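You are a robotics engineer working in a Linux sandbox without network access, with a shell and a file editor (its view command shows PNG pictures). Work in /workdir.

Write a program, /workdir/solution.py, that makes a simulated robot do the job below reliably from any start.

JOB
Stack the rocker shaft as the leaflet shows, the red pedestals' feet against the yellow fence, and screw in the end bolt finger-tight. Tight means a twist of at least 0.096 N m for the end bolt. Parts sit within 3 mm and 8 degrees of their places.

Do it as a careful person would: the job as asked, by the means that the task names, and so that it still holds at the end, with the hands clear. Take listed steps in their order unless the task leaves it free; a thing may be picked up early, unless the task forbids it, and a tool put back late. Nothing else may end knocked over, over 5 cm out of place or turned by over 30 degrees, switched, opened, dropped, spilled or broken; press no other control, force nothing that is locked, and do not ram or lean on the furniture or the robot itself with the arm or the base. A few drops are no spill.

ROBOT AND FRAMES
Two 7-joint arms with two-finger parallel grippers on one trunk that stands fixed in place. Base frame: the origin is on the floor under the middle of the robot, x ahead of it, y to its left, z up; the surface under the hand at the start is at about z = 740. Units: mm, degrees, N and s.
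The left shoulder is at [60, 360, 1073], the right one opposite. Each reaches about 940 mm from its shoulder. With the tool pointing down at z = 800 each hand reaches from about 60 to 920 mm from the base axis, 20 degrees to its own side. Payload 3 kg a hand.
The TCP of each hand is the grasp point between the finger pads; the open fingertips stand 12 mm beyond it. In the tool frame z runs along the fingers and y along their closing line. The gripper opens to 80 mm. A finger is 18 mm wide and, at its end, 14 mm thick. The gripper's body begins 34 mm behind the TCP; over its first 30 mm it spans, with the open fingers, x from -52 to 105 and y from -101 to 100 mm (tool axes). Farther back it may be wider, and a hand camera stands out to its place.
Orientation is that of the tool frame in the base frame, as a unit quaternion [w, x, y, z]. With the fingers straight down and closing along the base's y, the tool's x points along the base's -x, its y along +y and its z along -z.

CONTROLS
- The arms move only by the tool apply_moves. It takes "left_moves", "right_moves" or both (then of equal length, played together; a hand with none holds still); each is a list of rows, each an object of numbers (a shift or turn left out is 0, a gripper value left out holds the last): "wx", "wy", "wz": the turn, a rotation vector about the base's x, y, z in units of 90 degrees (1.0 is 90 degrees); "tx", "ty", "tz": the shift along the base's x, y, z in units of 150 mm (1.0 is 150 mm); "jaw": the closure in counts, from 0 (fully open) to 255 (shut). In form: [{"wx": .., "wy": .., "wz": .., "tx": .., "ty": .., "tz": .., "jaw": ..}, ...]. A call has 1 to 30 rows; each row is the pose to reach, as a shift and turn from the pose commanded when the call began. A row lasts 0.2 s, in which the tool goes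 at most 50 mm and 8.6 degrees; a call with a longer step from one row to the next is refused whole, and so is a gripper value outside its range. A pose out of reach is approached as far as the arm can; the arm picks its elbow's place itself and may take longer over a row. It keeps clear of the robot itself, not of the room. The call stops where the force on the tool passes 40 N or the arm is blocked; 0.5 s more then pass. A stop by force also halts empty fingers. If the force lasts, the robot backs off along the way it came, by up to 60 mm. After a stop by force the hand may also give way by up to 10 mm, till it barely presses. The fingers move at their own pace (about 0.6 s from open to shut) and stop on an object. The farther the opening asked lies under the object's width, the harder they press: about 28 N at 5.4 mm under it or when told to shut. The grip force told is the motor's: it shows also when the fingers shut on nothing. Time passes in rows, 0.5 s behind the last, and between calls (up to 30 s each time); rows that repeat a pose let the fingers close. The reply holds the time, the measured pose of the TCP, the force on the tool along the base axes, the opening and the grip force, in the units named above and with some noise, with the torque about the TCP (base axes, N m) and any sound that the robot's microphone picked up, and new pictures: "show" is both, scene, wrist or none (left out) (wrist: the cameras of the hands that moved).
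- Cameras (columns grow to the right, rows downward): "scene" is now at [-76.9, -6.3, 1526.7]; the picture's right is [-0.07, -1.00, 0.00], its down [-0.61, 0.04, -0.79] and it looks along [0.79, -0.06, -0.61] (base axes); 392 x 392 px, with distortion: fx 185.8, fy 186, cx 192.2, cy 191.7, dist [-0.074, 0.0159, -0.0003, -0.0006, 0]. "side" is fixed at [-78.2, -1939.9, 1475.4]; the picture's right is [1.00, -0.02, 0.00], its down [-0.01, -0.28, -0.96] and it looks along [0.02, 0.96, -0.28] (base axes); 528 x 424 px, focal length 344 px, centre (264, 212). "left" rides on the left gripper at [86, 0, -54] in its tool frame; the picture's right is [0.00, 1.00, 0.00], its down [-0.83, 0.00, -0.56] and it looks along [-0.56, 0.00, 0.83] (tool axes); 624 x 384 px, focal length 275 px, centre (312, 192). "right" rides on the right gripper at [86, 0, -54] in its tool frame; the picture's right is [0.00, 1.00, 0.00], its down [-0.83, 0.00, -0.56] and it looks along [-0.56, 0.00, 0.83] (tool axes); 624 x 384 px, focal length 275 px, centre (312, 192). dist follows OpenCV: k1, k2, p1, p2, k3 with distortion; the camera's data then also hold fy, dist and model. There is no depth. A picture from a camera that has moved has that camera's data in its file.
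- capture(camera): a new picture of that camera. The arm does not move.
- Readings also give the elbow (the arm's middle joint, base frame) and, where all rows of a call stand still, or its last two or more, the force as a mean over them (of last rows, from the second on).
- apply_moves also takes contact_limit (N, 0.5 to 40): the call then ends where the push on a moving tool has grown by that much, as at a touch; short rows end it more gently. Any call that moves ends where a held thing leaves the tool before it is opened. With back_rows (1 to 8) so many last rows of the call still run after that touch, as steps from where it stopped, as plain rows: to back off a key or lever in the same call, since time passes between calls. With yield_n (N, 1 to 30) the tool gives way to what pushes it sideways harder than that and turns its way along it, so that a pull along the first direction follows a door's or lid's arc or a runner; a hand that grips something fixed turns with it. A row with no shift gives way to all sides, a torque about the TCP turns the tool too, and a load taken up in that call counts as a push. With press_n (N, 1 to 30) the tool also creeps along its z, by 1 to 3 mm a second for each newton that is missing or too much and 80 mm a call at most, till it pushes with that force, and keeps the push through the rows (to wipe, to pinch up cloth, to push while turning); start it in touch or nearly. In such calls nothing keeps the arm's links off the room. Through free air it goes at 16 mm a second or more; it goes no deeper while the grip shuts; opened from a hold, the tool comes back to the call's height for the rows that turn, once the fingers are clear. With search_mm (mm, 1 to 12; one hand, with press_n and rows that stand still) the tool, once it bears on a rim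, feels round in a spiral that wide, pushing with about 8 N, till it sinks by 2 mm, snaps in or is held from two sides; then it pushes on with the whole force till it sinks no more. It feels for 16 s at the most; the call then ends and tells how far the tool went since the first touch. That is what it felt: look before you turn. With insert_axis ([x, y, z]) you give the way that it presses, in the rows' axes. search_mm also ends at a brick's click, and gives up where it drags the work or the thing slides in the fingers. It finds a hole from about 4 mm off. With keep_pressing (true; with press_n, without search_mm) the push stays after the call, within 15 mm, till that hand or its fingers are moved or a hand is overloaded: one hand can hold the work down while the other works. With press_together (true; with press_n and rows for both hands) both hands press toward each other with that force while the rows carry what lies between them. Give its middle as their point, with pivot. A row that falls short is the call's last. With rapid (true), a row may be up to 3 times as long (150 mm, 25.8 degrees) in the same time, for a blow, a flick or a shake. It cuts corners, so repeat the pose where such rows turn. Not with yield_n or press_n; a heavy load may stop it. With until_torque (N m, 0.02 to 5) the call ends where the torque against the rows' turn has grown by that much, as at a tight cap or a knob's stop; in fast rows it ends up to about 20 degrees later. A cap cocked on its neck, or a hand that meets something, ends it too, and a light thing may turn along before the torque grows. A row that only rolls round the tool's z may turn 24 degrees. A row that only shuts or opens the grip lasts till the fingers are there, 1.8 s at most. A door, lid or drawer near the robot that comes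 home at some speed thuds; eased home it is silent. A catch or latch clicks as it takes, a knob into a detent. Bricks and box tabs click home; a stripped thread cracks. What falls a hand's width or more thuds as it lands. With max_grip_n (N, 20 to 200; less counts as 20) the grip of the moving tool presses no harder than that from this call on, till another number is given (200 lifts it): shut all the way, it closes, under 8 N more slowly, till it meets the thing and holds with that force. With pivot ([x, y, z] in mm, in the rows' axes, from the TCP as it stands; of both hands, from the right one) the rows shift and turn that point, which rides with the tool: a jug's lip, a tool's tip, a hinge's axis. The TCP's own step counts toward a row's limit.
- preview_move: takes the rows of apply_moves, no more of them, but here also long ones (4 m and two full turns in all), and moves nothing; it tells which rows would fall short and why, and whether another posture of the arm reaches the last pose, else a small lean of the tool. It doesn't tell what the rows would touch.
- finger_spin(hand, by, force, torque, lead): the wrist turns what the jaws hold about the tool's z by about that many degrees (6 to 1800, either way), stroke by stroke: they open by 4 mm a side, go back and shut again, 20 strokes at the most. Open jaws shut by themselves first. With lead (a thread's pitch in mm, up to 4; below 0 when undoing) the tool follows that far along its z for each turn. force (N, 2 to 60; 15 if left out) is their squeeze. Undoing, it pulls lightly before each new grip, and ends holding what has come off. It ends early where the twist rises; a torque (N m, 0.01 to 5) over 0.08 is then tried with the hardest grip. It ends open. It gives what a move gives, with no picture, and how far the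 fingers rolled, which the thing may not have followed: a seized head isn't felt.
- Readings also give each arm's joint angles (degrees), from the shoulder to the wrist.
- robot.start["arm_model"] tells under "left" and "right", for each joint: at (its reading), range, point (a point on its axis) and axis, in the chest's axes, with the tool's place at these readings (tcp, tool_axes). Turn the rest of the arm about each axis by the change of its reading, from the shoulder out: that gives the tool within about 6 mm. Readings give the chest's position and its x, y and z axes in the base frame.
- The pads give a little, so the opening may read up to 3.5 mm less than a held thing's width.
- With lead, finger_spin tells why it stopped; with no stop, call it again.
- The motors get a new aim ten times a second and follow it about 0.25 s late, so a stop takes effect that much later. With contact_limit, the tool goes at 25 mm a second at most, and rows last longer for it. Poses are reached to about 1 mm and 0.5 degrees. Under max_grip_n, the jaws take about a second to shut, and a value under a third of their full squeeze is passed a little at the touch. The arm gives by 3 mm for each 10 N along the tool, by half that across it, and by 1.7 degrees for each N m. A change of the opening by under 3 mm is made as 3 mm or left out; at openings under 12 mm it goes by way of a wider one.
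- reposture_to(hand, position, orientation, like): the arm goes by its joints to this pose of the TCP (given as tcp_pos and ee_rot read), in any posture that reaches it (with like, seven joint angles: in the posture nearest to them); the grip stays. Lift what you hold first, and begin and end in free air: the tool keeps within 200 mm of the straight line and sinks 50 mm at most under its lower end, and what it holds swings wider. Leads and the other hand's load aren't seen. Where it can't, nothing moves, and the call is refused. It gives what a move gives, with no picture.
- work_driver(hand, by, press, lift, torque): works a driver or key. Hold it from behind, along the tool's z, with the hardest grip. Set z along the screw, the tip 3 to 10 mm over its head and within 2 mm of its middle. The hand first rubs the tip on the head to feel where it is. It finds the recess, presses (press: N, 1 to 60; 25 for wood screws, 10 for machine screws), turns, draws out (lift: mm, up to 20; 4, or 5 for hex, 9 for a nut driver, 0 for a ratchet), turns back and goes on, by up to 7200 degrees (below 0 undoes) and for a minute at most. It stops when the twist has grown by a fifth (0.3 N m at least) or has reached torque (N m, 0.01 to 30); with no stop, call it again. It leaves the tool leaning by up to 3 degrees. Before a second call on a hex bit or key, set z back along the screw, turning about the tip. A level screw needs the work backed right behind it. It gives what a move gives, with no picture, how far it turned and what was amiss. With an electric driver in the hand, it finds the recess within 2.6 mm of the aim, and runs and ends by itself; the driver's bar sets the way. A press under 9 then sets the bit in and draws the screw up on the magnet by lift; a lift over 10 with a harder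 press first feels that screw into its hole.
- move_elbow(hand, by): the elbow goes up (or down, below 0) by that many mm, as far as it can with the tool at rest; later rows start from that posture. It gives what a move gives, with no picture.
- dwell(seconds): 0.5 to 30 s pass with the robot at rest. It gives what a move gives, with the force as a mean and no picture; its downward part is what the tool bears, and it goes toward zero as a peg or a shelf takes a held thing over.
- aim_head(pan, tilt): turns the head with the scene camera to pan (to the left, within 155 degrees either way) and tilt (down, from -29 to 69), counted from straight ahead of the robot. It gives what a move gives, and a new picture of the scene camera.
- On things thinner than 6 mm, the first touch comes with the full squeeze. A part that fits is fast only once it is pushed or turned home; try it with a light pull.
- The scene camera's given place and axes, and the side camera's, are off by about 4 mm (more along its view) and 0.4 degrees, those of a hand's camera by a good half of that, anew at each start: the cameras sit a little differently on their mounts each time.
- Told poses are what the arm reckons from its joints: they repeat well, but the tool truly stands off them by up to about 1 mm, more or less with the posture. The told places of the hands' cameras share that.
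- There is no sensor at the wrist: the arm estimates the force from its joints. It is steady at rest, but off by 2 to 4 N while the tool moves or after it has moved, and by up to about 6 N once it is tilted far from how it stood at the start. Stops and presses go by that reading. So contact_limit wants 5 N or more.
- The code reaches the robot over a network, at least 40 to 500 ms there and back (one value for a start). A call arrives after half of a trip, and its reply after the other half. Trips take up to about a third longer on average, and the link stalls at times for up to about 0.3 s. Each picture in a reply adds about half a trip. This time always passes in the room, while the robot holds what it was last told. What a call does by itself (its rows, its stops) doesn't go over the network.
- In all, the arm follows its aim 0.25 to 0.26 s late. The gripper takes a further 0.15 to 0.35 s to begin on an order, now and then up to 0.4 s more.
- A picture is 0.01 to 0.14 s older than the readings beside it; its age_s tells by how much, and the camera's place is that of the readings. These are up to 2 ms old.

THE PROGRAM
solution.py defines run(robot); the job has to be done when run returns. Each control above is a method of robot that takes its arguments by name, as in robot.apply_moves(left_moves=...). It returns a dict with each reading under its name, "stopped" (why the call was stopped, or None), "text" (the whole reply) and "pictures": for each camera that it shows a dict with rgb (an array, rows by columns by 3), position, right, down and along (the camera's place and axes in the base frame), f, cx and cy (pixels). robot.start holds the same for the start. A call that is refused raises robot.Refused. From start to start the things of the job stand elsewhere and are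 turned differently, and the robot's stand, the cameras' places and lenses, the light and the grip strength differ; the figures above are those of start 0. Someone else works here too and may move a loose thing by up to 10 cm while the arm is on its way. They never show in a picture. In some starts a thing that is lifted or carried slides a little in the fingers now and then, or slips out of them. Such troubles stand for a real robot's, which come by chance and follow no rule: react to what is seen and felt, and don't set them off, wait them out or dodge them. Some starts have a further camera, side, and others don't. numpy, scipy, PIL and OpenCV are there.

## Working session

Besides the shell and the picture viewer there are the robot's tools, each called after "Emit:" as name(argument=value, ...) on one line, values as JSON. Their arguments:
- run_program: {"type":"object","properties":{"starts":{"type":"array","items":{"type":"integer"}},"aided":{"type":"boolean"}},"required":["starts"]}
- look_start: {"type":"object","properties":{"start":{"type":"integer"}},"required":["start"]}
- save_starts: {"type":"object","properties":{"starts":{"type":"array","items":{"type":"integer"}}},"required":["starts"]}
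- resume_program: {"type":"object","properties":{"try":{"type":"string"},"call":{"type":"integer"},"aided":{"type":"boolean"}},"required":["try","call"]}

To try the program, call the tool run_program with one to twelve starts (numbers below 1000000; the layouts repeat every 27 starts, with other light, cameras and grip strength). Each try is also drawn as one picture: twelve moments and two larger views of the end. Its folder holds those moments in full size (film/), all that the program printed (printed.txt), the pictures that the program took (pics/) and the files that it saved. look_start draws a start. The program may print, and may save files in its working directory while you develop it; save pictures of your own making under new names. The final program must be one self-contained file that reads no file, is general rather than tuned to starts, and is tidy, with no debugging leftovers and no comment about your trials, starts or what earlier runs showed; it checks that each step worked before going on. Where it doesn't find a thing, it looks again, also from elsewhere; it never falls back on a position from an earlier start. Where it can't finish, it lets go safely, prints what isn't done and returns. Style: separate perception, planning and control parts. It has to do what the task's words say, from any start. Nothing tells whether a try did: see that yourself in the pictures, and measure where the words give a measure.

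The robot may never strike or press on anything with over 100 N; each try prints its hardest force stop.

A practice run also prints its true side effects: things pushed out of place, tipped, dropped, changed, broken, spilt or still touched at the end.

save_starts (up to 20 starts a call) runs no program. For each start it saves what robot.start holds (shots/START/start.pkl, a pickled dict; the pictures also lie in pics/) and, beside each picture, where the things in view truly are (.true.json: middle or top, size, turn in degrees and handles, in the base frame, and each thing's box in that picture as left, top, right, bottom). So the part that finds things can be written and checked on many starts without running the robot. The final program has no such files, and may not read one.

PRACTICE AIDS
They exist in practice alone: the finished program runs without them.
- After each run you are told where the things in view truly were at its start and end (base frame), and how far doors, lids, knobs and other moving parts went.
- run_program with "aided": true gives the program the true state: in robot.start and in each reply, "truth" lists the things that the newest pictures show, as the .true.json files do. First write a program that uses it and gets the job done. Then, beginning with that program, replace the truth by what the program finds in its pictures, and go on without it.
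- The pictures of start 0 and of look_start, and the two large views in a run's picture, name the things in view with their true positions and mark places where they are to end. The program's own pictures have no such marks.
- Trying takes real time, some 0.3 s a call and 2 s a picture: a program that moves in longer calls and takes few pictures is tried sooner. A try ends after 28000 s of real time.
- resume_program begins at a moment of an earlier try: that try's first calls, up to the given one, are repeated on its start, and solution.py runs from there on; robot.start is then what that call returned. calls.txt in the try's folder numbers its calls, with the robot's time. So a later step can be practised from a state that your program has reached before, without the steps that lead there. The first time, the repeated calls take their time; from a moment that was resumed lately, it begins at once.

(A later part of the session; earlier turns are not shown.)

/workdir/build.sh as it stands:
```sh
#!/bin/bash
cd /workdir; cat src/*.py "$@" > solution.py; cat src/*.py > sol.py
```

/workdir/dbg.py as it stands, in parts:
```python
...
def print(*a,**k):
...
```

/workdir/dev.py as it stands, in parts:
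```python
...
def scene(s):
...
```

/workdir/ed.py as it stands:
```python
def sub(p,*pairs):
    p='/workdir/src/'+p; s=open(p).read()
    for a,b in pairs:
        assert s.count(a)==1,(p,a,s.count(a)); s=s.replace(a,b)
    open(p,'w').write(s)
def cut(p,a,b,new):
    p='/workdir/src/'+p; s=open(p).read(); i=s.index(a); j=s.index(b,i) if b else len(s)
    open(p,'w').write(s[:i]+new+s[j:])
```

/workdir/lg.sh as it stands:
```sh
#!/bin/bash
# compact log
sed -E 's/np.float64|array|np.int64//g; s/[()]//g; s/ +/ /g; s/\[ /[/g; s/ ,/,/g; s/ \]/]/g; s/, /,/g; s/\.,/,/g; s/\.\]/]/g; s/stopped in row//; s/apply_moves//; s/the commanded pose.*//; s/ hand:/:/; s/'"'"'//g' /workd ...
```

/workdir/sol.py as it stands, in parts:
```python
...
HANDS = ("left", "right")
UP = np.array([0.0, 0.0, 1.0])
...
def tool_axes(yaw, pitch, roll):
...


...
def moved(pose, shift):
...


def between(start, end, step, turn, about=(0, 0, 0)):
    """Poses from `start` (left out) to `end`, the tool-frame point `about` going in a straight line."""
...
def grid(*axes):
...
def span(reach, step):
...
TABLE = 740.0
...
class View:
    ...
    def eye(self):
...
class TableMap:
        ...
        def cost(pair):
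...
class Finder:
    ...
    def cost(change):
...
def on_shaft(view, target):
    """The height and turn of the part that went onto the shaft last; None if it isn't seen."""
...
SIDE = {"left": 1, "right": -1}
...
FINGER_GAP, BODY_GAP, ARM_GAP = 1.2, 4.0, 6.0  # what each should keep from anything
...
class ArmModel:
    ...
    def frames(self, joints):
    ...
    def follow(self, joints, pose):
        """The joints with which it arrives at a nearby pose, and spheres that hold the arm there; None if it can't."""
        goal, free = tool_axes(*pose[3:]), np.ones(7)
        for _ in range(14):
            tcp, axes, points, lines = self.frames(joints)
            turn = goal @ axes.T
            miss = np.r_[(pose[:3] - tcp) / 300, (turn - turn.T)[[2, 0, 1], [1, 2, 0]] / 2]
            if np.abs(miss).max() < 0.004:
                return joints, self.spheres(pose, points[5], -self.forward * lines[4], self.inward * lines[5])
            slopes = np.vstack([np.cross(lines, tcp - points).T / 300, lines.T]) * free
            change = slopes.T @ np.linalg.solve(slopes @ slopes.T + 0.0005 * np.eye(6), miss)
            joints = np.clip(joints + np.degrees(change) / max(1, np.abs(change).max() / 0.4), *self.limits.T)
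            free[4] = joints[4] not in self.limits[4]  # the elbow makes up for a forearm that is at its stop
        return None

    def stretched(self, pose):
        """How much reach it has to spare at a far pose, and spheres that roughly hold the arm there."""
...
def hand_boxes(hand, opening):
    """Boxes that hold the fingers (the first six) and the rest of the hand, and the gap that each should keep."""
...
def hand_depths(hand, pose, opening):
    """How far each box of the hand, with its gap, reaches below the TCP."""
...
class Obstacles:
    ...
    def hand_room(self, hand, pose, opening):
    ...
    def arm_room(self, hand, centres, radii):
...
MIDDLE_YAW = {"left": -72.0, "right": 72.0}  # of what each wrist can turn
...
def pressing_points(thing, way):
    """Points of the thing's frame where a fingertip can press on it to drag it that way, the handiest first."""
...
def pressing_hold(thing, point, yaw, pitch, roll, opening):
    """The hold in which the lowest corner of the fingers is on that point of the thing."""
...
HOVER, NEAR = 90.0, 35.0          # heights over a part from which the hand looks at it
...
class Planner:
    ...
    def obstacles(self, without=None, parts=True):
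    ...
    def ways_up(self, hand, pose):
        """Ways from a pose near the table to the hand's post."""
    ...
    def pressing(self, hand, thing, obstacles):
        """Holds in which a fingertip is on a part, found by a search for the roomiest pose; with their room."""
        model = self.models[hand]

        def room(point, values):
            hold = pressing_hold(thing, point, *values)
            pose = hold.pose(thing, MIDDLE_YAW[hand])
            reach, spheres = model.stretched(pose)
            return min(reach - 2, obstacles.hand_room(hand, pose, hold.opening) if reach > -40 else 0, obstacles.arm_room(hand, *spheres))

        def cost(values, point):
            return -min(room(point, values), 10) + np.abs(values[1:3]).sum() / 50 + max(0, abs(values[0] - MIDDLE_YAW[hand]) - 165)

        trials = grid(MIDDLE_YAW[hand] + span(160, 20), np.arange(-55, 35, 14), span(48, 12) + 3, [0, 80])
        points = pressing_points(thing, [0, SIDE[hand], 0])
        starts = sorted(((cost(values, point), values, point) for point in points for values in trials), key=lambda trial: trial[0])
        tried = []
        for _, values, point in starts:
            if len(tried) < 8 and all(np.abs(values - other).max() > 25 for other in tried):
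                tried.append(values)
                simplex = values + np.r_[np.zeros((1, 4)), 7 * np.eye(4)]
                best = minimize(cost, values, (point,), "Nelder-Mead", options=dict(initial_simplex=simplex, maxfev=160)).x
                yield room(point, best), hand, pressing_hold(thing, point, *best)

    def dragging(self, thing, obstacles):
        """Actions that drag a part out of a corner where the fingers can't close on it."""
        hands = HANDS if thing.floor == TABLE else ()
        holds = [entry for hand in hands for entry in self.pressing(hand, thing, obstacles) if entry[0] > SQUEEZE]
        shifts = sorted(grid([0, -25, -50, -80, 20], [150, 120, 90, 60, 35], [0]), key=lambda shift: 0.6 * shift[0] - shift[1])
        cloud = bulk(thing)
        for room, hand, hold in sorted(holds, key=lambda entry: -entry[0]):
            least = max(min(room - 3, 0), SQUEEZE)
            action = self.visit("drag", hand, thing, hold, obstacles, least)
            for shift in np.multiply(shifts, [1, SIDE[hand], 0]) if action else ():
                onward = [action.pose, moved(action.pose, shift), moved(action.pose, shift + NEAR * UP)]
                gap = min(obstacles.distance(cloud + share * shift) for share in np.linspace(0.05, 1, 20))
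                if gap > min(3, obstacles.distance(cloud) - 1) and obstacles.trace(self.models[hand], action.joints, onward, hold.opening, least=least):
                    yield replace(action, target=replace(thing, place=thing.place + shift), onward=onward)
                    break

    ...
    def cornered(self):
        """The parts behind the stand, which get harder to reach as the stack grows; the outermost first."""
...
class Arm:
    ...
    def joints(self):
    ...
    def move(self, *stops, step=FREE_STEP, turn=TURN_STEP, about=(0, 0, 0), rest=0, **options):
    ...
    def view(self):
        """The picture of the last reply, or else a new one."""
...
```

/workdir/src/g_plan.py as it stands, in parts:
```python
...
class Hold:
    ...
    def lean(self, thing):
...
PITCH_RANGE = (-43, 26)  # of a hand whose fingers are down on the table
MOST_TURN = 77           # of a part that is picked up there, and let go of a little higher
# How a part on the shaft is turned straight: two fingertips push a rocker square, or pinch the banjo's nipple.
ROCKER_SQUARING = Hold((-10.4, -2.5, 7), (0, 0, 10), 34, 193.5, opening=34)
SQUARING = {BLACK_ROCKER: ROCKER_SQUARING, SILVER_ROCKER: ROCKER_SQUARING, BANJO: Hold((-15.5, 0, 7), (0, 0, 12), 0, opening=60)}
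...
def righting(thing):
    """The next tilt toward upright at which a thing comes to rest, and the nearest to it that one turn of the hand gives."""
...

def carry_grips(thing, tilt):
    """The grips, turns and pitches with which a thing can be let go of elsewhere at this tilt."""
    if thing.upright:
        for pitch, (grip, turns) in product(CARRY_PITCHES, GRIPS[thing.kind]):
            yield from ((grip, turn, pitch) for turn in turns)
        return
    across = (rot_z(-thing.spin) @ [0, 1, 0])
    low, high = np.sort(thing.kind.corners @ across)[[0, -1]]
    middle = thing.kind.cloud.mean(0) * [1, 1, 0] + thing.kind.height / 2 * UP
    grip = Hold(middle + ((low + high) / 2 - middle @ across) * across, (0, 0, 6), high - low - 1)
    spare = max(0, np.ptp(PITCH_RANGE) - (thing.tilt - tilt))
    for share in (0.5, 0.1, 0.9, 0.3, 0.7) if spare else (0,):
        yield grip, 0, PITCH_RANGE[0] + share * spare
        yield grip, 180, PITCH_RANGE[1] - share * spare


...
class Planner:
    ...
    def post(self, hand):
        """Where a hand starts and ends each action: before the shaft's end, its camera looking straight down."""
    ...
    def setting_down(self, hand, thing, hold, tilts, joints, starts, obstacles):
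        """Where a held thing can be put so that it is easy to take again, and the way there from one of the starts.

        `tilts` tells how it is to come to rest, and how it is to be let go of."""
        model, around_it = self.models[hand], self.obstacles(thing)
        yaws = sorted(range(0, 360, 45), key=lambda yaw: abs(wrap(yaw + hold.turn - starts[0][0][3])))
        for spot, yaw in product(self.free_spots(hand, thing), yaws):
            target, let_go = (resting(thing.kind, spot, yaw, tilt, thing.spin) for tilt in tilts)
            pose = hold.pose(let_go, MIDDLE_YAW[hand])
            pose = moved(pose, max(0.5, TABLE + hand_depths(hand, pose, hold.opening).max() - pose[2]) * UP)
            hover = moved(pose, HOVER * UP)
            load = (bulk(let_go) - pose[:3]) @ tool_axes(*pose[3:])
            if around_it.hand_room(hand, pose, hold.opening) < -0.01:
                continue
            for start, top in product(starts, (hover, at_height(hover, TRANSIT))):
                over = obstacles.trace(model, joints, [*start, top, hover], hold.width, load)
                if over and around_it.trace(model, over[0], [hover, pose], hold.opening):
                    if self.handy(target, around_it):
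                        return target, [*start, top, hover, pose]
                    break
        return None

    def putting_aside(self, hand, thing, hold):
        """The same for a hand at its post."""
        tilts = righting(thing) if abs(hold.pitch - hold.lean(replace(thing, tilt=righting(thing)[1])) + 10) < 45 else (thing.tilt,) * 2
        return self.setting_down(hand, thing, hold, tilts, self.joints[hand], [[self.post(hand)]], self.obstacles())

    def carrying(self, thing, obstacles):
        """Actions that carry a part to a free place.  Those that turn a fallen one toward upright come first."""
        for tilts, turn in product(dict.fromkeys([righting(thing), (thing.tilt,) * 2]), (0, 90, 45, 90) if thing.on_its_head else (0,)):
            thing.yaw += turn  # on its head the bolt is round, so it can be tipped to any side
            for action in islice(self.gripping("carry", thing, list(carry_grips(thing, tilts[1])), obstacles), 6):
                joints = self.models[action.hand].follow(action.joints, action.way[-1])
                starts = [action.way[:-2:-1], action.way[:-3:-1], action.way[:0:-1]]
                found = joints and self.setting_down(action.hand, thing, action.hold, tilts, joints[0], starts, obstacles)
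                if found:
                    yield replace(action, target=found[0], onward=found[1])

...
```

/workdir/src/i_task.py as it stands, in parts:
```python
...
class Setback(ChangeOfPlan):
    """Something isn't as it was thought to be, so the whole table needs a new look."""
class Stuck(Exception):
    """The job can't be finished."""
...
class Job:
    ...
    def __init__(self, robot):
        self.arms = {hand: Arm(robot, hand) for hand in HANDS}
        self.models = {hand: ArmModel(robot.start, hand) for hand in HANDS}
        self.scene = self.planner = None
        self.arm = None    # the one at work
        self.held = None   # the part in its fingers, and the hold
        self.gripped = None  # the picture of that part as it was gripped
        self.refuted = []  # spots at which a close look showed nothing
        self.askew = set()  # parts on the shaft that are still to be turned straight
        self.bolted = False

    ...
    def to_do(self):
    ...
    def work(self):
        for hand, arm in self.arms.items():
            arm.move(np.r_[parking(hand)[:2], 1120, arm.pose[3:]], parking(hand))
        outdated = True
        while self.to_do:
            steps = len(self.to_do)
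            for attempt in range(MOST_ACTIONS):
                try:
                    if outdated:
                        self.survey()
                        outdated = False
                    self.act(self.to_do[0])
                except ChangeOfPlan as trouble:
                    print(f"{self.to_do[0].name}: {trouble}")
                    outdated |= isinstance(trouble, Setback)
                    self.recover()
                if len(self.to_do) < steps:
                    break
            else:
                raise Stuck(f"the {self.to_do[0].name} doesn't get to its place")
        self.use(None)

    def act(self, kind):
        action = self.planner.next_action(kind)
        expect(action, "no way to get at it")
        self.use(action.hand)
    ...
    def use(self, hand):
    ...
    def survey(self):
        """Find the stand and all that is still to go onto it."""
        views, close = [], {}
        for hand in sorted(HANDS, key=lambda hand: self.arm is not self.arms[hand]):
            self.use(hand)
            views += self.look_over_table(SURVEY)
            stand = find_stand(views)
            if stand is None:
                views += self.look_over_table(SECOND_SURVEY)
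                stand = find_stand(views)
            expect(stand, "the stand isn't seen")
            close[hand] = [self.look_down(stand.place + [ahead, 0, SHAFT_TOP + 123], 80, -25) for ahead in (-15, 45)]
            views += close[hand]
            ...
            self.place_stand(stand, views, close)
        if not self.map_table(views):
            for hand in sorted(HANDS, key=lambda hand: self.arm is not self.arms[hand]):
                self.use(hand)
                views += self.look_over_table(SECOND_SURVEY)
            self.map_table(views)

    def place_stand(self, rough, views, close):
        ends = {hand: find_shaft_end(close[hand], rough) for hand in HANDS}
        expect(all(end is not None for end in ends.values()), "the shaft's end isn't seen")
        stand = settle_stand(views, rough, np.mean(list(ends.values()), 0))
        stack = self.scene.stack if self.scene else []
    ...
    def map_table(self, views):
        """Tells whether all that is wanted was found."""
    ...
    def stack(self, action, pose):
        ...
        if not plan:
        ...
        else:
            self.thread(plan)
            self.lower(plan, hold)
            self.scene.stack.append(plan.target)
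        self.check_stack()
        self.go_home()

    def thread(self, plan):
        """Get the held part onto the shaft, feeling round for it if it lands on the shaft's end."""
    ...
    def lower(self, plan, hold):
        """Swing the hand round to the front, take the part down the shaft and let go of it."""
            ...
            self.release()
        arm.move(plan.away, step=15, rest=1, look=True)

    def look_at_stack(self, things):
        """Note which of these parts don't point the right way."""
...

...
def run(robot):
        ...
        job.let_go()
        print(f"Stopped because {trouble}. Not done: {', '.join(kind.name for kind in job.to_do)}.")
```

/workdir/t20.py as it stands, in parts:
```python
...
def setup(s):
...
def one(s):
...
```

```bash
cd /workdir && (OMP_NUM_THREADS=1 nohup python - <<'E' > v/dry.txt 2>&1 &
import t20
for s in list(range(10,27)): print(t20.one(s),flush=True)
E
) ; cat > t35.py <<'E'
from t20 import *
P=setup(1); sc=P.scene; h='left'; m=P.models[h]
print(m.limits)
pose=np.array([873.56,46.16,765.73,10.56,33.93,0.06]); hover=moved(pose,HOVER*UP)
way=list(P.ways_up(h,hover))[1][::-1]+[pose]
j=P.joints[h]
for p,q in zip(way,way[1:]):
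    for x in between(p,q,25,15):
        r=m.follow(j,x)
        if r is None: print('fail',x); continue
        j=r[0]; tcp,ax,Pt,L=m.frames(j); print(x.round(),j.round(),round(np.linalg.norm(Pt[5]-Pt[1]),1),round(716-m.stretched(x)[0],1))
for j4 in (20,24,27,30,34,40):
    jj=j.copy(); jj[3]=j4; Pt=m.frames(jj)[2]; print(j4,np.linalg.norm(Pt[5]-Pt[1]))
E
OMP_NUM_THREADS=1 python t35.py | tail -42
```

```text
[ 586.  112. 1062.  -66.  -14.    0.] [ -5.  16.  36. 101. -17.  79. -29.] 574.6 574.5
[ 575.  130. 1062.  -53.  -11.    0.] [ -7.  11.  35. 106. -12.  76. -21.] 555.3 556.6
[ 564.  148. 1062.  -40.   -9.    0.] [ -9.   6.  34. 111.  -6.  72. -13.] 533.4 535.6
[ 553.  166. 1062.  -28.   -7.    0.] [-11.   2.  33. 117.  -2.  69.  -5.] 509.8 512.5
[ 542.  184. 1062.  -15.   -5.    0.] [-12.  -3.  31. 122.   2.  65.   3.] 485.5 488.3
[ 531.  202. 1062.   -2.   -2.    0.] [-13.  -8.  30. 128.   5.  62.  12.] 461.5 464.2
[ 520.  220. 1062.   11.    0.    0.] [-14. -13.  30. 132.   7.  59.  22.] 438.5 441.1
[ 542.  209. 1062.   11.    2.    0.] [-15.  -9.  31. 129.   5.  56.  25.] 453.1 455.4
[ 564.  198. 1062.   11.    4.    0.] [-15.  -5.  33. 126.   1.  54.  28.] 467.8 470.0
[ 586.  187. 1062.   11.    6.    0.] [-15.  -1.  34. 123.  -3.  53.  31.] 482.9 484.9
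[ 608.  177. 1062.   11.    8.    0.] [-15.   2.  34. 119.  -7.  51.  34.] 498.7 500.2
[ 630.  166. 1062.   11.   11.    0.] [-14.   6.  35. 116. -12.  50.  38.] 515.1 515.7
[ 653.  155. 1062.   11.   13.    0.] [-12.  10.  34. 112. -17.  50.  41.] 532.0 531.5
[ 675.  144. 1062.   11.   15.    0.] [-11.  14.  34. 108. -21.  49.  44.] 549.3 547.7
[ 697.  133. 1062.   11.   17.    0.] [ -8.  18.  33. 103. -25.  49.  47.] 566.9 564.1
[ 719.  122. 1062.   11.   19.    0.] [ -6.  22.  32.  98. -29.  50.  49.] 584.7 580.9
[ 741.  111. 1062.   11.   21.    0.] [ -4.  26.  30.  93. -32.  50.  51.] 602.6 597.9
[ 763.  100. 1062.   11.   23.    0.] [ -1.  30.  29.  88. -35.  50.  52.] 620.4 615.3
[ 785.   90. 1062.   11.   25.    0.] [  2.  34.  28.  82. -38.  51.  53.] 638.3 633.0
[ 807.   79. 1062.   11.   28.    0.] [  4.  38.  26.  75. -40.  52.  54.] 656.0 650.9
[ 829.   68. 1062.   11.   30.    0.] [  7.  43.  25.  67. -42.  53.  53.] 675.1 669.2
[ 851.   57. 1062.   11.   32.    0.] [ 10.  49.  24.  58. -44.  54.  52.] 692.9 687.8
[ 874.   46. 1062.   11.   34.    0.] [ 14.  57.  22.  45. -44.  57.  50.] 710.4 706.6
[ 874.   46. 1039.   11.   34.    0.] [ 13.  57.  22.  48. -45.  54.  52.] 706.9 702.9
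[ 874.   46. 1016.   11.   34.    0.] [ 13.  57.  21.  50. -46.  52.  53.] 704.6 699.9
[874.  46. 993.  11.  34.   0.] [ 13.  58.  21.  51. -47.  50.  55.] 702.8 697.7
[874.  46. 970.  11.  34.   0.] [ 13.  59.  20.  52. -48.  48.  56.] 701.7 696.1
[874.  46. 947.  11.  34.   0.] [ 13.  61.  19.  53. -48.  46.  57.] 701.3 695.3
[874.  46. 924.  11.  34.   0.] [ 14.  63.  19.  52. -49.  44.  58.] 701.5 695.3
[874.  46. 902.  11.  34.   0.] [ 14.  65.  18.  52. -50.  43.  59.] 702.3 696.0
[874.  46. 879.  11.  34.   0.] [ 14.  67.  17.  51. -50.  42.  60.] 703.8 697.4
[874.  46. 856.  11.  34.   0.] [ 15.  70.  17.  49. -51.  41.  61.] 705.9 699.6
[874.  46. 833.  11.  34.   0.] [ 15.  73.  16.  47. -51.  40.  61.] 708.6 702.4
[874.  46. 811.  11.  34.   0.] [ 16.  76.  16.  44. -51.  39.  61.] 711.7 706.0
[874.  46. 788.  11.  34.   0.] [ 17.  80.  15.  39. -51.  39.  60.] 715.1 710.2
fail [873.56  46.16 765.73  10.56  33.93   0.06]
20 718.0537545723112
24 719.0868680689031
27 719.2916723713723
30 719.0076870983111
34 717.869095153592
40 714.5360566696394
```

```bash
cd /workdir && cat > t36.py <<'E'
# thorough search for pressing poses, true clearances
from t20 import *
from scipy.optimize import differential_evolution
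names='f0 f1 f2 F0 F1 F2 body plug cam brk hdl'.split()
def parts(P,ob,h,pose,op):
    axes=tool_axes(*pose[3:]); boxes,gaps=hand_boxes(h,op)
    near=(ob.points[ob.tree.query_ball_point(pose[:3]-70*axes[:,2],160)]-pose[:3])@axes
    beyond=np.abs(near[:,None]-boxes.mean(2))-np.ptp(boxes,axis=2)/2
    d=(np.linalg.norm(np.maximum(beyond,0),axis=2)+np.minimum(beyond.max(2),0)).min(0,initial=40)
    tb=pose[2]-hand_depths(h,pose,op)+gaps-TABLE
    reach,sp=P.models[h].stretched(pose)
    r={n:v for n,v in zip(names,d)}; r.update({'t'+n:v for n,v in zip(names[6:],tb[6:])}); r['reach']=reach+2; r['arm']=ob.arm_room(h,*sp)+ARM_GAP
    return r
s=int(sys.argv[1]); P=setup(s); sc=P.scene
for t in P.cornered():
    ob=P.obstacles(t,parts=False)
    print('== layout',s,t.kind.name,(t.place-sc.stand.place).round(),round(t.yaw))
    res=[]
    for h in HANDS:
      for point in pressing_points(t,[0,SIDE[h],0])[:2]:
        def f(x,full=False):
            hold=pressing_hold(t,point,*x); pose=hold.pose(t,MIDDLE_YAW[h])
            r=parts(P,ob,h,pose,hold.opening)
            return r if full else -min(r.values())
        rng=np.random.default_rng(0)
        X=np.c_[rng.uniform(-180,180,1500),rng.uniform(-75,45,1500),rng.uniform(-55,55,1500),rng.choice([0,80],1500)]
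        v=np.array([f(x) for x in X]); tried=[]
        for x in X[np.argsort(v)]:
            if len(tried)>=8: break
            if any(np.abs(x-o).max()<30 for o in tried): continue
            tried.append(x)
            for k in (10,4):
                x=minimize(f,x,method='Nelder-Mead',options=dict(initial_simplex=x+np.r_[np.zeros((1,4)),np.eye(4)*k],maxfev=150)).x
            res.append((-f(x),h,x.round(),point.round(),{k:round(u) for k,u in f(x,True).items() if u<-f(x)+4}))
    res.sort(key=lambda r:-r[0]); shown=[]
    for r in res:
        if len(shown)<5 and not any(r[1]==o[1] and np.abs(r[2]-o[2])[:3].max()<15 for o in shown): shown.append(r); print('  %.1f'%r[0],*r[1:])
E
for s in 1 12; do OMP_NUM_THREADS=1 timeout 280 python t36.py $s; done; cat v/dry.txt
```

```text
== layout 1 silver rocker [113.  14.   0.] 152
  4.7 right [ 11.  23.  -0. 115.] [-2. 17. 11.] {'body': 5, 'reach': 5, 'arm': 5}
  2.7 right [154.  -3. -50.  86.] [-2. 17. 11.] {'body': 3, 'plug': 3, 'tbody': 4, 'reach': 3, 'arm': 3}
  1.8 left [162. -51.  -0.  91.] [  6. -30.  12.] {'body': 2, 'reach': 2}
  -0.2 right [17. 23. 28.  0.] [ 2. 17. 11.] {'body': 0, 'cam': 0, 'tbody': 1, 'reach': 2, 'arm': 0}
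  -0.3 right [19. 25. 44. 69.] [-2. 17. 11.] {'body': 0, 'cam': 0, 'brk': 3, 'tbody': 0, 'reach': 0}
== layout 12 brass banjo [203. -13.   0.] 84
  7.7 right [-170.  -49.    1.   32.] [-6.  6.  9.] {'f2': 8, 'body': 8, 'hdl': 11, 'tplug': 9, 'arm': 8}
  2.2 right [ 37.  43. -34.  91.] [-6.  6.  9.] {'F1': 5, 'F2': 2, 'body': 6, 'tbody': 2, 'arm': 2}
  1.7 right [162.   0. -50.  82.] [-6.  6.  9.] {'body': 4, 'brk': 2, 'tbody': 2, 'reach': 2}
  1.0 right [-24.   2.  50.  80.] [-6.  6.  9.] {'f0': 4, 'body': 1, 'tbody': 1, 'reach': 1, 'arm': 1}
  -0.3 right [-130.  -46.  -15.   85.] [-6.  6.  9.] {'body': 0, 'hdl': 0, 'arm': 0}
== layout 12 silver rocker [103.   7.   0.] -64
  18.4 left [ 62. -35. -14.  -0.] [-5. 11. 11.] {'body': 18, 'cam': 22, 'tbody': 18, 'reach': 18, 'arm': 18}
  17.0 left [ 67. -46.  11. 111.] [-5. 11. 11.] {'f0': 17, 'body': 17, 'cam': 17, 'tplug': 21, 'reach': 17}
  15.0 right [-71. -46.   0.  -1.] [  6. -30.  12.] {'F0': 15, 'F1': 15, 'body': 17, 'tplug': 15, 'reach': 18}
  14.9 left [-112.   32.  -13.   98.] [-5. 11. 11.] {'F0': 15, 'plug': 15, 'tcam': 15, 'reach': 15, 'arm': 18}
  13.5 left [-23.  -0. -42.  85.] [-5. 11. 11.] {'cam': 17, 'tbody': 13, 'reach': 14, 'arm': 13}
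```

```bash
cd /workdir && ps aux | grep python | head; cat v/dry.txt; for s in 21 24; do OMP_NUM_THREADS=1 timeout 280 python t36.py $s; done; cat v/dry.txt
```

```text
agent     6473  0.0  0.0   4320  2644 ?        S    21:36   0:00 grep python
== layout 21 blue spring [145.  19.   0.] 0
  11.1 right [-190.  -38.   39.  155.] [ 0.  8. 20.] {'body': 14, 'plug': 11, 'tbody': 11, 'reach': 11, 'arm': 11}
  6.3 right [-134.  -37.  -45.  100.] [ 0.  8. 20.] {'body': 9, 'hdl': 6, 'tbody': 6, 'reach': 6, 'arm': 6}
  4.8 right [124. -49. -38. 119.] [ 0.  8. 20.] {'body': 5, 'tbody': 6, 'reach': 5, 'arm': 5}
  3.9 right [-78.  36.  48.  98.] [ 0.  8. 20.] {'tbody': 4, 'reach': 4, 'arm': 4}
  -1.4 right [-71.  37.  31.  24.] [ 0.  8. 20.] {'body': -1, 'reach': -1}
== layout 21 silver rocker [82. -6.  0.] 168
  18.4 right [-79. -42.   8.  -0.] [-2. 17. 11.] {'F0': 19, 'F1': 20, 'F2': 20, 'body': 18, 'cam': 18, 'tplug': 18}
  15.9 right [105.  36. -24.  79.] [-2. 17. 11.] {'f0': 16, 'f1': 17, 'f2': 16, 'body': 16, 'tbody': 18, 'tcam': 16, 'arm': 17}
  12.0 right [-84. -42. -26.  95.] [-2. 17. 11.] {'f0': 12, 'F0': 12, 'body': 15, 'tbody': 12, 'reach': 12}
  11.9 left [ 90. -53.  18.  93.] [  4. -34.  12.] {'f0': 12, 'F0': 14, 'cam': 15, 'tbody': 12, 'reach': 12}
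  11.4 right [127.  37. -30. 107.] [ 2. 17. 11.] {'f0': 11, 'cam': 11, 'tbody': 11, 'reach': 15}
== layout 24 blue spring [94. -6.  0.] 0
  4.5 right [166.  -1. -57.  84.] [ 0.  8. 20.] {'body': 5, 'plug': 5, 'tbody': 5, 'reach': 5}
  2.9 right [122.  25. -33.  16.] [ 0.  8. 20.] {'body': 3, 'plug': 3, 'tbody': 5, 'reach': 3, 'arm': 6}
  0.2 right [-82. -45.  25.  13.] [ 0.  8. 20.] {'body': 0, 'cam': 0, 'reach': 0}
  -1.0 right [-82. -57.  -6.  96.] [ 0.  8. 20.] {'F0': -1, 'cam': -1, 'reach': -1}
  -3.6 left [ 97. -75.  15. 123.] [ 0. -8. 20.] {'f2': -4, 'body': -4, 'plug': -4}
10 ok [drol [120.  73.] r22][cper0][cper0][dper [105. -69.] r24][dper [-30. -82.] r30][crol-12] t=191
11 ok [drol [109.  50.] r10][crol0][crol0][cper0][crol0] t=76
```

```bash
cd /workdir && python - <<'E'
from ed import *
sub('f_reach.py',("            free[4] = joints[4] not in self.limits[4]  # the elbow makes up for a forearm that is at its stop\n",
"            free[3:5] = [joints[k] not in self.limits[k] for k in (3, 4)]  # the other joints make up for one at its stop\n"))
cut('g_plan.py',"        trials = grid(MIDDLE_YAW[hand] + span(160, 20)","    def dragging",
'''        def improved(values, point, step, count):
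            simplex = values + np.r_[np.zeros((1, 4)), step * np.eye(4)]
            best = minimize(cost, values, (point,), "Nelder-Mead", options=dict(initial_simplex=simplex, maxfev=count))
            return best.fun, best.x, point

        angles = grid(MIDDLE_YAW[hand] + span(160, 20), np.arange(-55, 35, 14), span(48, 12) + 3, [0, 80])
        trials = [(cost(values, point), values, point) for point in pressing_points(thing, [0, SIDE[hand], 0]) for values in angles]
        for keep, step, count in ((40, 7, 40), (8, 5, 120), (5, 3, 100)):
            unlike = []
            for _, values, point in sorted(trials, key=lambda trial: trial[0]):
                if len(unlike) < keep and all(np.abs(values - other).max() > 21 for other, _ in unlike):
                    unlike.append((values, point))
            trials = [improved(*start, step, count) for start in unlike]
        return [(room(point, values), hand, pressing_hold(thing, point, *values)) for _, values, point in trials]

''')
sub('g_plan.py',("return min(reach - 2, obstacles.hand_room","return min(2 * reach - 2, obstacles.hand_room"))
E
./build.sh; sed -n '/def pressing(/,/def dragging/p' sol.py; OMP_NUM_THREADS=1 timeout 500 python t34.py 1 | cut -c1-220
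```

```text
    def pressing(self, hand, thing, obstacles):
        """Holds in which a fingertip is on a part, found by a search for the roomiest pose; with their room."""
        model = self.models[hand]

        def room(point, values):
            hold = pressing_hold(thing, point, *values)
            pose = hold.pose(thing, MIDDLE_YAW[hand])
            reach, spheres = model.stretched(pose)
            return min(2 * reach - 2, obstacles.hand_room(hand, pose, hold.opening) if reach > -40 else 0, obstacles.arm_room(hand, *spheres))

        def cost(values, point):
            return -min(room(point, values), 10) + np.abs(values[1:3]).sum() / 50 + max(0, abs(values[0] - MIDDLE_YAW[hand]) - 165)

        def improved(values, point, step, count):
            simplex = values + np.r_[np.zeros((1, 4)), step * np.eye(4)]
            best = minimize(cost, values, (point,), "Nelder-Mead", options=dict(initial_simplex=simplex, maxfev=count))
            return best.fun, best.x, point

        angles = grid(MIDDLE_YAW[hand] + span(160, 20), np.arange(-55, 35, 14), span(48, 12) + 3, [0, 80])
        trials = [(cost(values, point), values, point) for point in pressing_points(thing, [0, SIDE[hand], 0]) for values in angles]
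        for keep, step, count in ((40, 7, 40), (8, 5, 120), (5, 3, 100)):
            unlike = []
            for _, values, point in sorted(trials, key=lambda trial: trial[0]):
                if len(unlike) < keep and all(np.abs(values - other).max() > 21 for other, _ in unlike):
                    unlike.append((values, point))
            trials = [improved(*start, step, count) for start in unlike]
        return [(room(point, values), hand, pressing_hold(thing, point, *values)) for _, values, point in trials]

    def dragging(self, thing, obstacles):
cornered silver rocker [113.  14.   0.]
0.1 right [ 882.44 -105.2   764.75   12.32   23.02   -0.  ] 80.0 reach 3.1 body:0.1@[799. -33. 855.]
   visit True
-0.6 left [873.8   46.21 765.67  10.36  33.73   0.  ] 80.0 reach 0.7 cam:-0.5@[763.   8. 748.] table cam -0.6
   visit True
-2.5 right [879.4  -27.36 799.99 160.02  -8.33 -48.18] 80.0 reach 6.4 body:-2.5@[ 819. -108.  748.] plug:-2.5@[820. -47. 810.] hdl:-0.3@[799. -69. 926.] table body 0.3
   visit True
-2.6 left [ 898.27   48.28  765.43 -195.55  -51.35   -0.12] 80.0 reach -0.3 body:-2.6@[797. -31. 831.]
   visit False
       seg2/3 [ 898.27   48.28  765.43 -195.55  -51.35   -0.12] body:-2.6@[797. -31. 831.] UNREACH
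       seg3/4 [ 898.27   48.28  765.43 -195.55  -51.35   -0.12] body:-2.6@[797. -31. 831.] UNREACH
       seg2/3 [ 898.27   48.28  765.43 -195.55  -51.35   -0.12] body:-2.6@[797. -31. 831.] UNREACH
       seg3/4 [ 898.27   48.28  765.43 -195.55  -51.35   -0.12] body:-2.6@[797. -31. 831.] UNREACH
       seg2/3 [ 898.27   48.28  765.43 -195.55  -51.35   -0.12] body:-2.6@[797. -31. 831.] UNREACH
       seg3/4 [ 898.27   48.28  765.43 -195.55  -51.35   -0.12] body:-2.6@[797. -31. 831.] UNREACH
       seg2/3 [ 898.27   48.28  765.43 -195.55  -51.35   -0.12] body:-2.6@[797. -31. 831.] UNREACH
       seg3/4 [ 898.27   48.28  765.43 -195.55  -51.35   -0.12] body:-2.6@[797. -31. 831.] UNREACH
       seg2/3 [ 898.27   48.28  765.43 -195.55  -51.35   -0.12] body:-2.6@[797. -31. 831.] UNREACH
       seg3/4 [ 898.27   48.28  765.43 -195.55  -51.35   -0.12] body:-2.6@[797. -31. 831.] UNREACH
```

```bash
cd /workdir && cat v/dry.txt; pkill -f "python3.13 -$"; pkill -f "python -$"; sleep 1; ps aux | grep python | head -5; (OMP_NUM_THREADS=1 nohup python t20.py 1 24 12 21 13 14 15 16 17 18 19 20 22 23 25 26 > v/dry.txt 2>&1 &); sleep 500; cat v/dry.txt
```

```text
10 ok [drol [120.  73.] r22][cper0][cper0][dper [105. -69.] r24][dper [-30. -82.] r30][crol-12] t=191
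11 ok [drol [109.  50.] r10][crol0][crol0][cper0][crol0] t=76
agent     6434 98.9  0.0      0     0 ?        Z    21:33   6:05 [python3.13] <defunct>
agent     6522  0.0  0.0   4320  2592 ?        S    21:39   0:00 grep python
1 ok [cper0][cspr0][dper [ 91. -82.] r20][dror [113.  14.] r0][cper0][dror [133. -76.] r14][crol0] t=304
24 ok [cper0][cper-12][dspr [94. -6.] r-2][crol0][crol20][cper-12][crol0] t=117
12 ok [cspr-12][dror [103.   7.] r9][cror10][dbar [203. -13.] r-2][cbar-12][crol0] t=146
```

```bash
cd /workdir && for s in 0 2; do ./lg.sh 027_start$s | grep "shaft#" | cut -c1-170; done; cat v/dry.txt
```

```text
[82 305] shaft#11 black rocker s0.44 [0.2,0.2,-1.3],5.0 true [0.6,0.6,-0.2],4.0,0
[135 454] shaft#18 red pedestal s0.60 [-0.6,0.1,0.1],-0.4 true [-0.6,0.5,-1.1],-1.0,2
[158 513] shaft#22 silver rocker s0.48 [-0.6,0.4,0.4],3.6 true [-0.2,0.4,-0.1],3.0,0
[206 622] shaft#30 blue spring s0.50 [-1.9,0.1,-0.3],-5.6 true [-0.2,0.5,-0.2],-146.0,0
[233 684] shaft#34 silver rocker s0.48 [0.3,-0.2,-0.1],2.5 true [0.9,0.4,-0.1],2.0,0
[255 732] shaft#38 red pedestal s0.64 [0.2,0.1,-0.1],-0.3 true [-0.6,0.5,-0.1],-1.0,0
[286 794] shaft#42 black rocker s0.40 [0.6,0.2,-1.9],40.9 true [0.2,0.7,-0.2],40.0,0
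[313 854] shaft#46 copper ring s0.53 [0.3,-0.3,-0.1],-0.0 true [-0.1,0.3,-0.1],55.0,0
[337 916] shaft#50 brass banjo s0.47 [-0.3,0,0.2],-0.8 true [0.4,0.3,-0.1],0.0,0
[359 964] shaft#54 copper ring s0.47 [-0.9,-0.2,1.5],0.0 true [-0.1,0.3,-0.1],56.0,0
[430 1135] shaft#64 black rocker s0.34 [1.3,0.7,-2.7],-2.9 true [3.9,0.5,-0.2],1.0,180
[493 1298] shaft#74 red pedestal s0.65 [-0.5,0.1,0.2],-0.5 true [-0.6,0.5,-1.1],-1.0,1
[521 1362] shaft#78 silver rocker s0.41 [-0.8,0.2,0.1],3.7 true [0.7,0.6,-0.2],3.0,0
[590 1511] shaft#90 blue spring s0.54 [-2.1,0.7,0.6],8.8 true [-0.1,0.3,-0.1],-22.0,0
[615 1563] shaft#94 silver rocker s0.39 [0.6,-0.2,-0],0.1 true [-0,0.5,-0.2],0.0,0
[654 1648] shaft#101 red pedestal s0.43 [-1.4,0.1,-1.4],0.2 true [-0.6,0.3,-1.1],0.0,1
[693 1730] shaft#108 black rocker s0.54 [-0.7,0.1,-1.4],0.1 true [-0,0.5,-1.2],0.0,0
[714 1775] shaft#112 black washer s0.60 [0.2,-0.3,-0.8],0.5 true [-0.1,-0.7,-0.1],-25.0,0
[129 464] shaft#21 black rocker s0.45 [0.7,0,-1],6.5 true [-0,-0.6,0.2],6.0,0
[157 533] shaft#25 red pedestal s0.58 [-1,0.4,0.5],-1.0 true [-0.6,0.9,-1],0.0,2
[222 702] shaft#34 silver rocker s0.48 [-0.7,0.1,0.4],4.0 true [-0.8,-0.6,0.2],4.0,0
[249 762] shaft#38 blue spring s0.54 [-0.2,-0.3,-0.2],-2.9 true [-0.1,0.9,-0],-79.0,0
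[276 822] shaft#42 silver rocker s0.47 [-1.3,-0.4,1.1],3.9 true [-0.8,-0.6,0.2],4.0,0
[303 884] shaft#46 red pedestal s0.60 [0.2,0.4,-0.7],-0.6 true [-0.6,0.9,-0],0.0,1
[325 933] shaft#50 black rocker s0.49 [1.3,0.4,-1.8],4.6 true [-0.3,1,-0],4.0,0
[347 980] shaft#54 copper ring s0.52 [-1.9,0.2,2.4],0.0 true [-0.1,0.9,-0],37.0,0
[370 1029] shaft#58 brass banjo s0.46 [0.1,0.5,0],6.0 true [0.3,0.8,-0],7.0,0
[392 1075] shaft#62 copper ring s0.51 [-0.1,-0.1,-1.1],-0.0 true [-0.1,0.9,-0],34.0,0
[423 1135] shaft#66 black rocker s0.45 [1.2,0.3,-1.9],42.4 true [-0.4,-0.6,0.2],42.0,0
[450 1191] shaft#70 red pedestal s0.63 [0.2,0.3,-0.6],-2.0 true [-0.6,1,-0],-1.0,1
[482 1259] shaft#74 silver rocker s0.44 [-0.1,-0.2,0.1],34.8 true [-0.7,-0.4,0.2],34.0,0
[618 1537] shaft#98 blue spring s0.48 [-0.8,0,-1.6],-6.4 true [-1.1,0.9,-0],-144.0,0
[643 1587] shaft#102 silver rocker s0.44 [0.3,0,-0.6],0.3 true [-0.6,-0.7,0.2],1.0,0
[683 1673] shaft#109 red pedestal s0.39 [-2.3,0.6,-2],-0.2 true [-0.6,0.9,-0],0.0,0
[719 1752] shaft#116 black rocker s0.54 [0.1,-0.5,0.5],0.9 true [-0.6,-0.7,0.2],1.0,0
[743 1799] shaft#120 black washer s0.68 [-0,0.6,-0.8],3.7 true [-0.1,-0.1,-0],-44.0,0
1 ok [cper0][cspr0][dper [ 91. -82.] r20][dror [113.  14.] r0][cper0][dror [133. -76.] r14][crol0] t=304
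24 ok [cper0][cper-12][dspr [94. -6.] r-2][crol0][crol20][cper-12][crol0] t=117
12 ok [cspr-12][dror [103.   7.] r9][cror10][dbar [203. -13.] r-2][cbar-12][crol0] t=146
21 ok [crol0][drol [82. -6.] r9][crol0][dspr [145.  19.] r10][crol-12][cper20][crol-12] t=253
13 ok [drol [95. 76.] r30][cper-12][crol0] t=70
14 ok [crol0][drol [85. 20.] r9][crol0][cper0] t=76
```

```bash
cd /workdir && python - <<'E'
from ed import *
sub('g_plan.py',
('''            pose = moved(pose, max(0.5, TABLE + hand_depths(hand, pose, hold.opening).max() - pose[2]) * UP)
            hover''','''            fall = max(0.5, TABLE + hand_depths(hand, pose, hold.opening).max() - pose[2])
            pose = moved(pose, fall * UP)
            hover'''),
('''            if around_it.hand_room(hand, pose, hold.opening) < -0.01:
                continue
            for start, top''','''            if fall > MOST_FALL or around_it.hand_room(hand, pose, hold.opening) < -0.01:
                continue
            for start, top'''),
('''        tilts = righting(thing) if abs(hold.pitch - hold.lean(replace(thing, tilt=righting(thing)[1])) + 10) < 45 else (thing.tilt,) * 2
        return self.setting_down(hand, thing, hold, tilts, self.joints[hand], [[self.post(hand)]], self.obstacles())
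''','''        places = (self.setting_down(hand, thing, hold, tilts, self.joints[hand], [[self.post(hand)]], self.obstacles())
                  for tilts in ways_to_leave(thing))
        return next(filter(None, places), None)
'''),
('''product(dict.fromkeys([righting(thing), (thing.tilt,) * 2]), (0, 90''','''product(ways_to_leave(thing), (0, 90'''),
('''def carry_grips(thing, tilt):''','''def ways_to_leave(thing):
    """The pairs of such tilts with which a thing may be put down: nearer to upright, or else as it lay."""
    return dict.fromkeys([righting(thing), (thing.tilt, thing.tilt)])


def carry_grips(thing, tilt):'''),
('''MOST_TURN = 77           # of a part that is picked up there, and let go of a little higher
''','''MOST_TURN = 77           # of a part that is picked up there, and let go of a little higher
MOST_FALL = 20.0         # by how much higher
'''))
sub('i_task.py',
('''        self.askew = set()''','''        self.unseen = None  # a part that was brought to the shaft and hasn't been seen on its seat
        self.askew = set()'''),
('''            self.map_table(views)

''','''            self.map_table(views)
        self.account_for_unseen()

    def account_for_unseen(self):
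        """A part that was lost sight of at the shaft has gone onto it, unless it is back on the table."""
        thing, self.unseen = self.unseen, None
        if thing and sum(other.kind is thing.kind for other in self.scene.things) < self.to_do.count(thing.kind):
            self.scene.stack.append(thing)

'''),
('''            self.thread(plan)
            self.lower(plan, hold)
            self.scene.stack.append(plan.target)
''','''            self.unseen = plan.target
            self.thread(plan)
            self.lower(plan, hold)
            self.check_seat(plan)
'''),
('''    def look_at_stack(self''','''    def check_seat(self, plan):
        for rise in (0, 15):
            self.arm.move(moved(plan.away, rise * UP), rest=1, look=True)
            found = on_shaft(self.arm.view(), plan.target)
            if found and abs(found.place[2] - plan.target.place[2]) < 4:
                self.scene.stack.append(plan.target)
                self.unseen = None
                return
        raise Setback("it isn't seen on its seat")

    def look_at_stack(self'''),
('''        arm.move(plan.away, step=15, rest=1, look=True)
''','''        arm.move(plan.away, step=15)
'''),
('''        self.use(None)

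    def act''','''        self.use(None)
        if self.askew:
            raise Stuck("the hand can't get at all that sits askew")

    def act'''),
('''        print(f"Stopped because {trouble}. Not done: {', '.join(kind.name for kind in job.to_do)}.")''',
'''        undone = [f"fit the {kind.name}" for kind in job.to_do] + [f"straighten a {thing.kind.name}" for thing in job.askew]
        print(f"Stopped because {trouble}. Not done: {', '.join(undone)}.")'''))
E
cat v/dry.txt; cat t26.py | head -50
```

```text
1 ok [cper0][cspr0][dper [ 91. -82.] r20][dror [113.  14.] r0][cper0][dror [133. -76.] r14][crol0] t=304
24 ok [cper0][cper-12][dspr [94. -6.] r-2][crol0][crol20][cper-12][crol0] t=117
12 ok [cspr-12][dror [103.   7.] r9][cror10][dbar [203. -13.] r-2][cbar-12][crol0] t=146
21 ok [crol0][drol [82. -6.] r9][crol0][dspr [145.  19.] r10][crol-12][cper20][crol-12] t=253
13 ok [drol [95. 76.] r30][cper-12][crol0] t=70
14 ok [crol0][drol [85. 20.] r9][crol0][cper0] t=76
15 ok [dspr [136. -27.] r13][cbal0][drol [114.  85.] r24][cper-12][crol0][cbor5>109][cbor-39>44] t=103
16 ok [cror-35][cper0][crol0][cper0] t=14
from t20 import *
for s in (4,1):
  P=setup(s); sc=P.scene; o=''
  for kind in STACK:
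    t=Thing(kind,np.r_[sc.stand.place[:2],sc.seat],sc.stand.yaw)
    if kind in SQUARING:
        hold=clear_of_floor('right',GRIPS[kind][0][0],Thing(kind,np.array([500,0,740.])))
        th=P.threading('right',kind,hold); o+=f'\n{sc.seat} fall {tool_point(th.release,hold.at)[2]-th.target.world(hold.point)[2]:.0f} '
    sc.stack.append(t)
    for u in sc.stack[-3:]:
        if u.kind in SQUARING:
            for h in HANDS:
                q=P.squaring(h,u); o+=f' {h[0]}{u.place[2]:.0f}:'+(f'{tool_point(q[1],SQUARING[u.kind].at)[2]-u.place[2]-7:.0f}' if q else 'NONE')
  print(o)
P=setup(0); sc=P.scene
for kind,fall in ((BLACK_ROCKER,(180,180)),(BLACK_ROCKER,(90,180)),(BLACK_ROCKER,(90,0)),(SPRING,(90,0)),(PEDESTAL,(90,0)),(PEDESTAL,(90,103.8)),(BOLT,(109,0)),(BOLT,(44,0)),(BOLT,(180,0))):
    t=resting(kind,np.array([520,300,740.]),30,*fall); sc.things.append(t); t0=time.time(); a=P.freeing(t); sc.things.remove(t)
    print(kind.name,fall,righting(t),a and (a.purpose,a.hand,a.pose.round(),a.onward[-1].round(),np.round(a.hold.at,1),round(a.hold.width,1)),'%.0f'%(time.time()-t0))
```

```bash
cd /workdir && ./build.sh dbg.py && OMP_NUM_THREADS=1 timeout 550 python t26.py | tail -10; cat v/dry.txt | tail -8
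```

```text
1004.0 fall 0  l972:0 r972:0 l1004:0 r1004:0 l1004:0 r1004:0
black rocker (180, 180) (90, 103) ('carry', 'left', array([ 520.,  306.,  756., -150.,   26.,    0.]), array([ 486.,  163.,  761., -135.,  -51.,    0.]), array([1.6, 0. , 9.2]), np.float64(66.7)) 0
black rocker (90, 180) (0, 23) ('carry', 'left', array([ 520.,  306.,  762., -150.,   24.,    0.]), array([ 488.,  166.,  756., -135.,  -43.,    0.]), array([0., 0., 6.]), np.float64(66.7)) 1
black rocker (90, 0) (0, 23) ('carry', 'left', array([ 525.,  297.,  759., -150.,   24.,    0.]), array([ 496.,  159.,  756., -135.,  -43.,    0.]), array([0., 0., 6.]), np.float64(66.7)) 1
blue spring (90, 0) (0, 23) ('carry', 'left', array([ 522.,  301.,  756., -150.,   24.,    0.]), array([ 492.,  162.,  757., -135.,  -43.,    0.]), array([0. , 0. , 6.1]), np.float64(19.8)) 1
red pedestal (90, 0) (0, 23) ('carry', 'left', array([ 522.,  301.,  766., -150.,   24.,    0.]), array([ 499.,  169.,  761., -135.,  -43.,    0.]), array([0., 0., 6.]), np.float64(37.0)) 2
red pedestal (90, 103.8) (0, 23) ('carry', 'left', array([ 517.,  310.,  761., -150.,   24.,    0.]), array([ 483.,  168.,  759., -135.,  -43.,    0.]), array([0., 0., 6.]), np.float64(45.7)) 1
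end bolt (109, 0) (44, 44) ('carry', 'left', array([ 522.,  301.,  757., -150.,   22.,    0.]), array([ 492.,  162.,  756., -135.,  -43.,    0.]), array([0., 0., 6.]), np.float64(22.8)) 0
end bolt (44, 0) (0, 0) ('carry', 'left', array([ 520.,  300.,  755., -150.,    4.,    0.]), array([ 492.,  162.,  756., -135.,  -40.,    0.]), array([0., 0., 6.]), np.float64(22.8)) 0
end bolt (180, 0) (109, 109) ('carry', 'left', array([ 522.,  301.,  756., -150.,   26.,    0.]), array([ 492.,  162.,  756., -135.,  -45.,    0.]), array([0., 0., 6.]), np.float64(22.8)) 0
1 ok [cper0][cspr0][dper [ 91. -82.] r20][dror [113.  14.] r0][cper0][dror [133. -76.] r14][crol0] t=304
24 ok [cper0][cper-12][dspr [94. -6.] r-2][crol0][crol20][cper-12][crol0] t=117
12 ok [cspr-12][dror [103.   7.] r9][cror10][dbar [203. -13.] r-2][cbar-12][crol0] t=146
21 ok [crol0][drol [82. -6.] r9][crol0][dspr [145.  19.] r10][crol-12][cper20][crol-12] t=253
13 ok [drol [95. 76.] r30][cper-12][crol0] t=70
14 ok [crol0][drol [85. 20.] r9][crol0][cper0] t=76
15 ok [dspr [136. -27.] r13][cbal0][drol [114.  85.] r24][cper-12][crol0][cbor5>109][cbor-39>44] t=103
16 ok [cror-35][cper0][crol0][cper0] t=14
```

```bash
cd /workdir; ps aux | grep t20 | head; sleep 240; cat v/dry.txt | tail -9
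```

```text
agent     6612  0.0  0.0   4320  2648 ?        S    21:49   0:00 grep t20
14 ok [crol0][drol [85. 20.] r9][crol0][cper0] t=76
15 ok [dspr [136. -27.] r13][cbal0][drol [114.  85.] r24][cper-12][crol0][cbor5>109][cbor-39>44] t=103
16 ok [cror-35][cper0][crol0][cper0] t=14
17 ok [crol0][drol [80. 34.] r11][cper0][crol-24] t=94
18 ok [crol0][drol [135.  20.] r13][cper-44][cper0][dper [139. -94.] r26][crol0][cbor22>44] t=114
19 ok [cbar10][drol [134.  31.] r23][crol0][crol0] t=77
20 ok [crol-35][crol0][crol0] t=22
22 ok [crol0][drol [111.  52.] r10][cbar0][cpel0][crol0][cper0] t=116
23 ok [crol-44][cper10][cper0][crol10] t=15
```

```bash
cd /workdir && sleep 45; cat v/dry.txt | tail -2
./build.sh dbg.py
```

```text
22 ok [crol0][drol [111.  52.] r10][cbar0][cpel0][crol0][cper0] t=116
23 ok [crol-44][cper10][cper0][crol10] t=15
```

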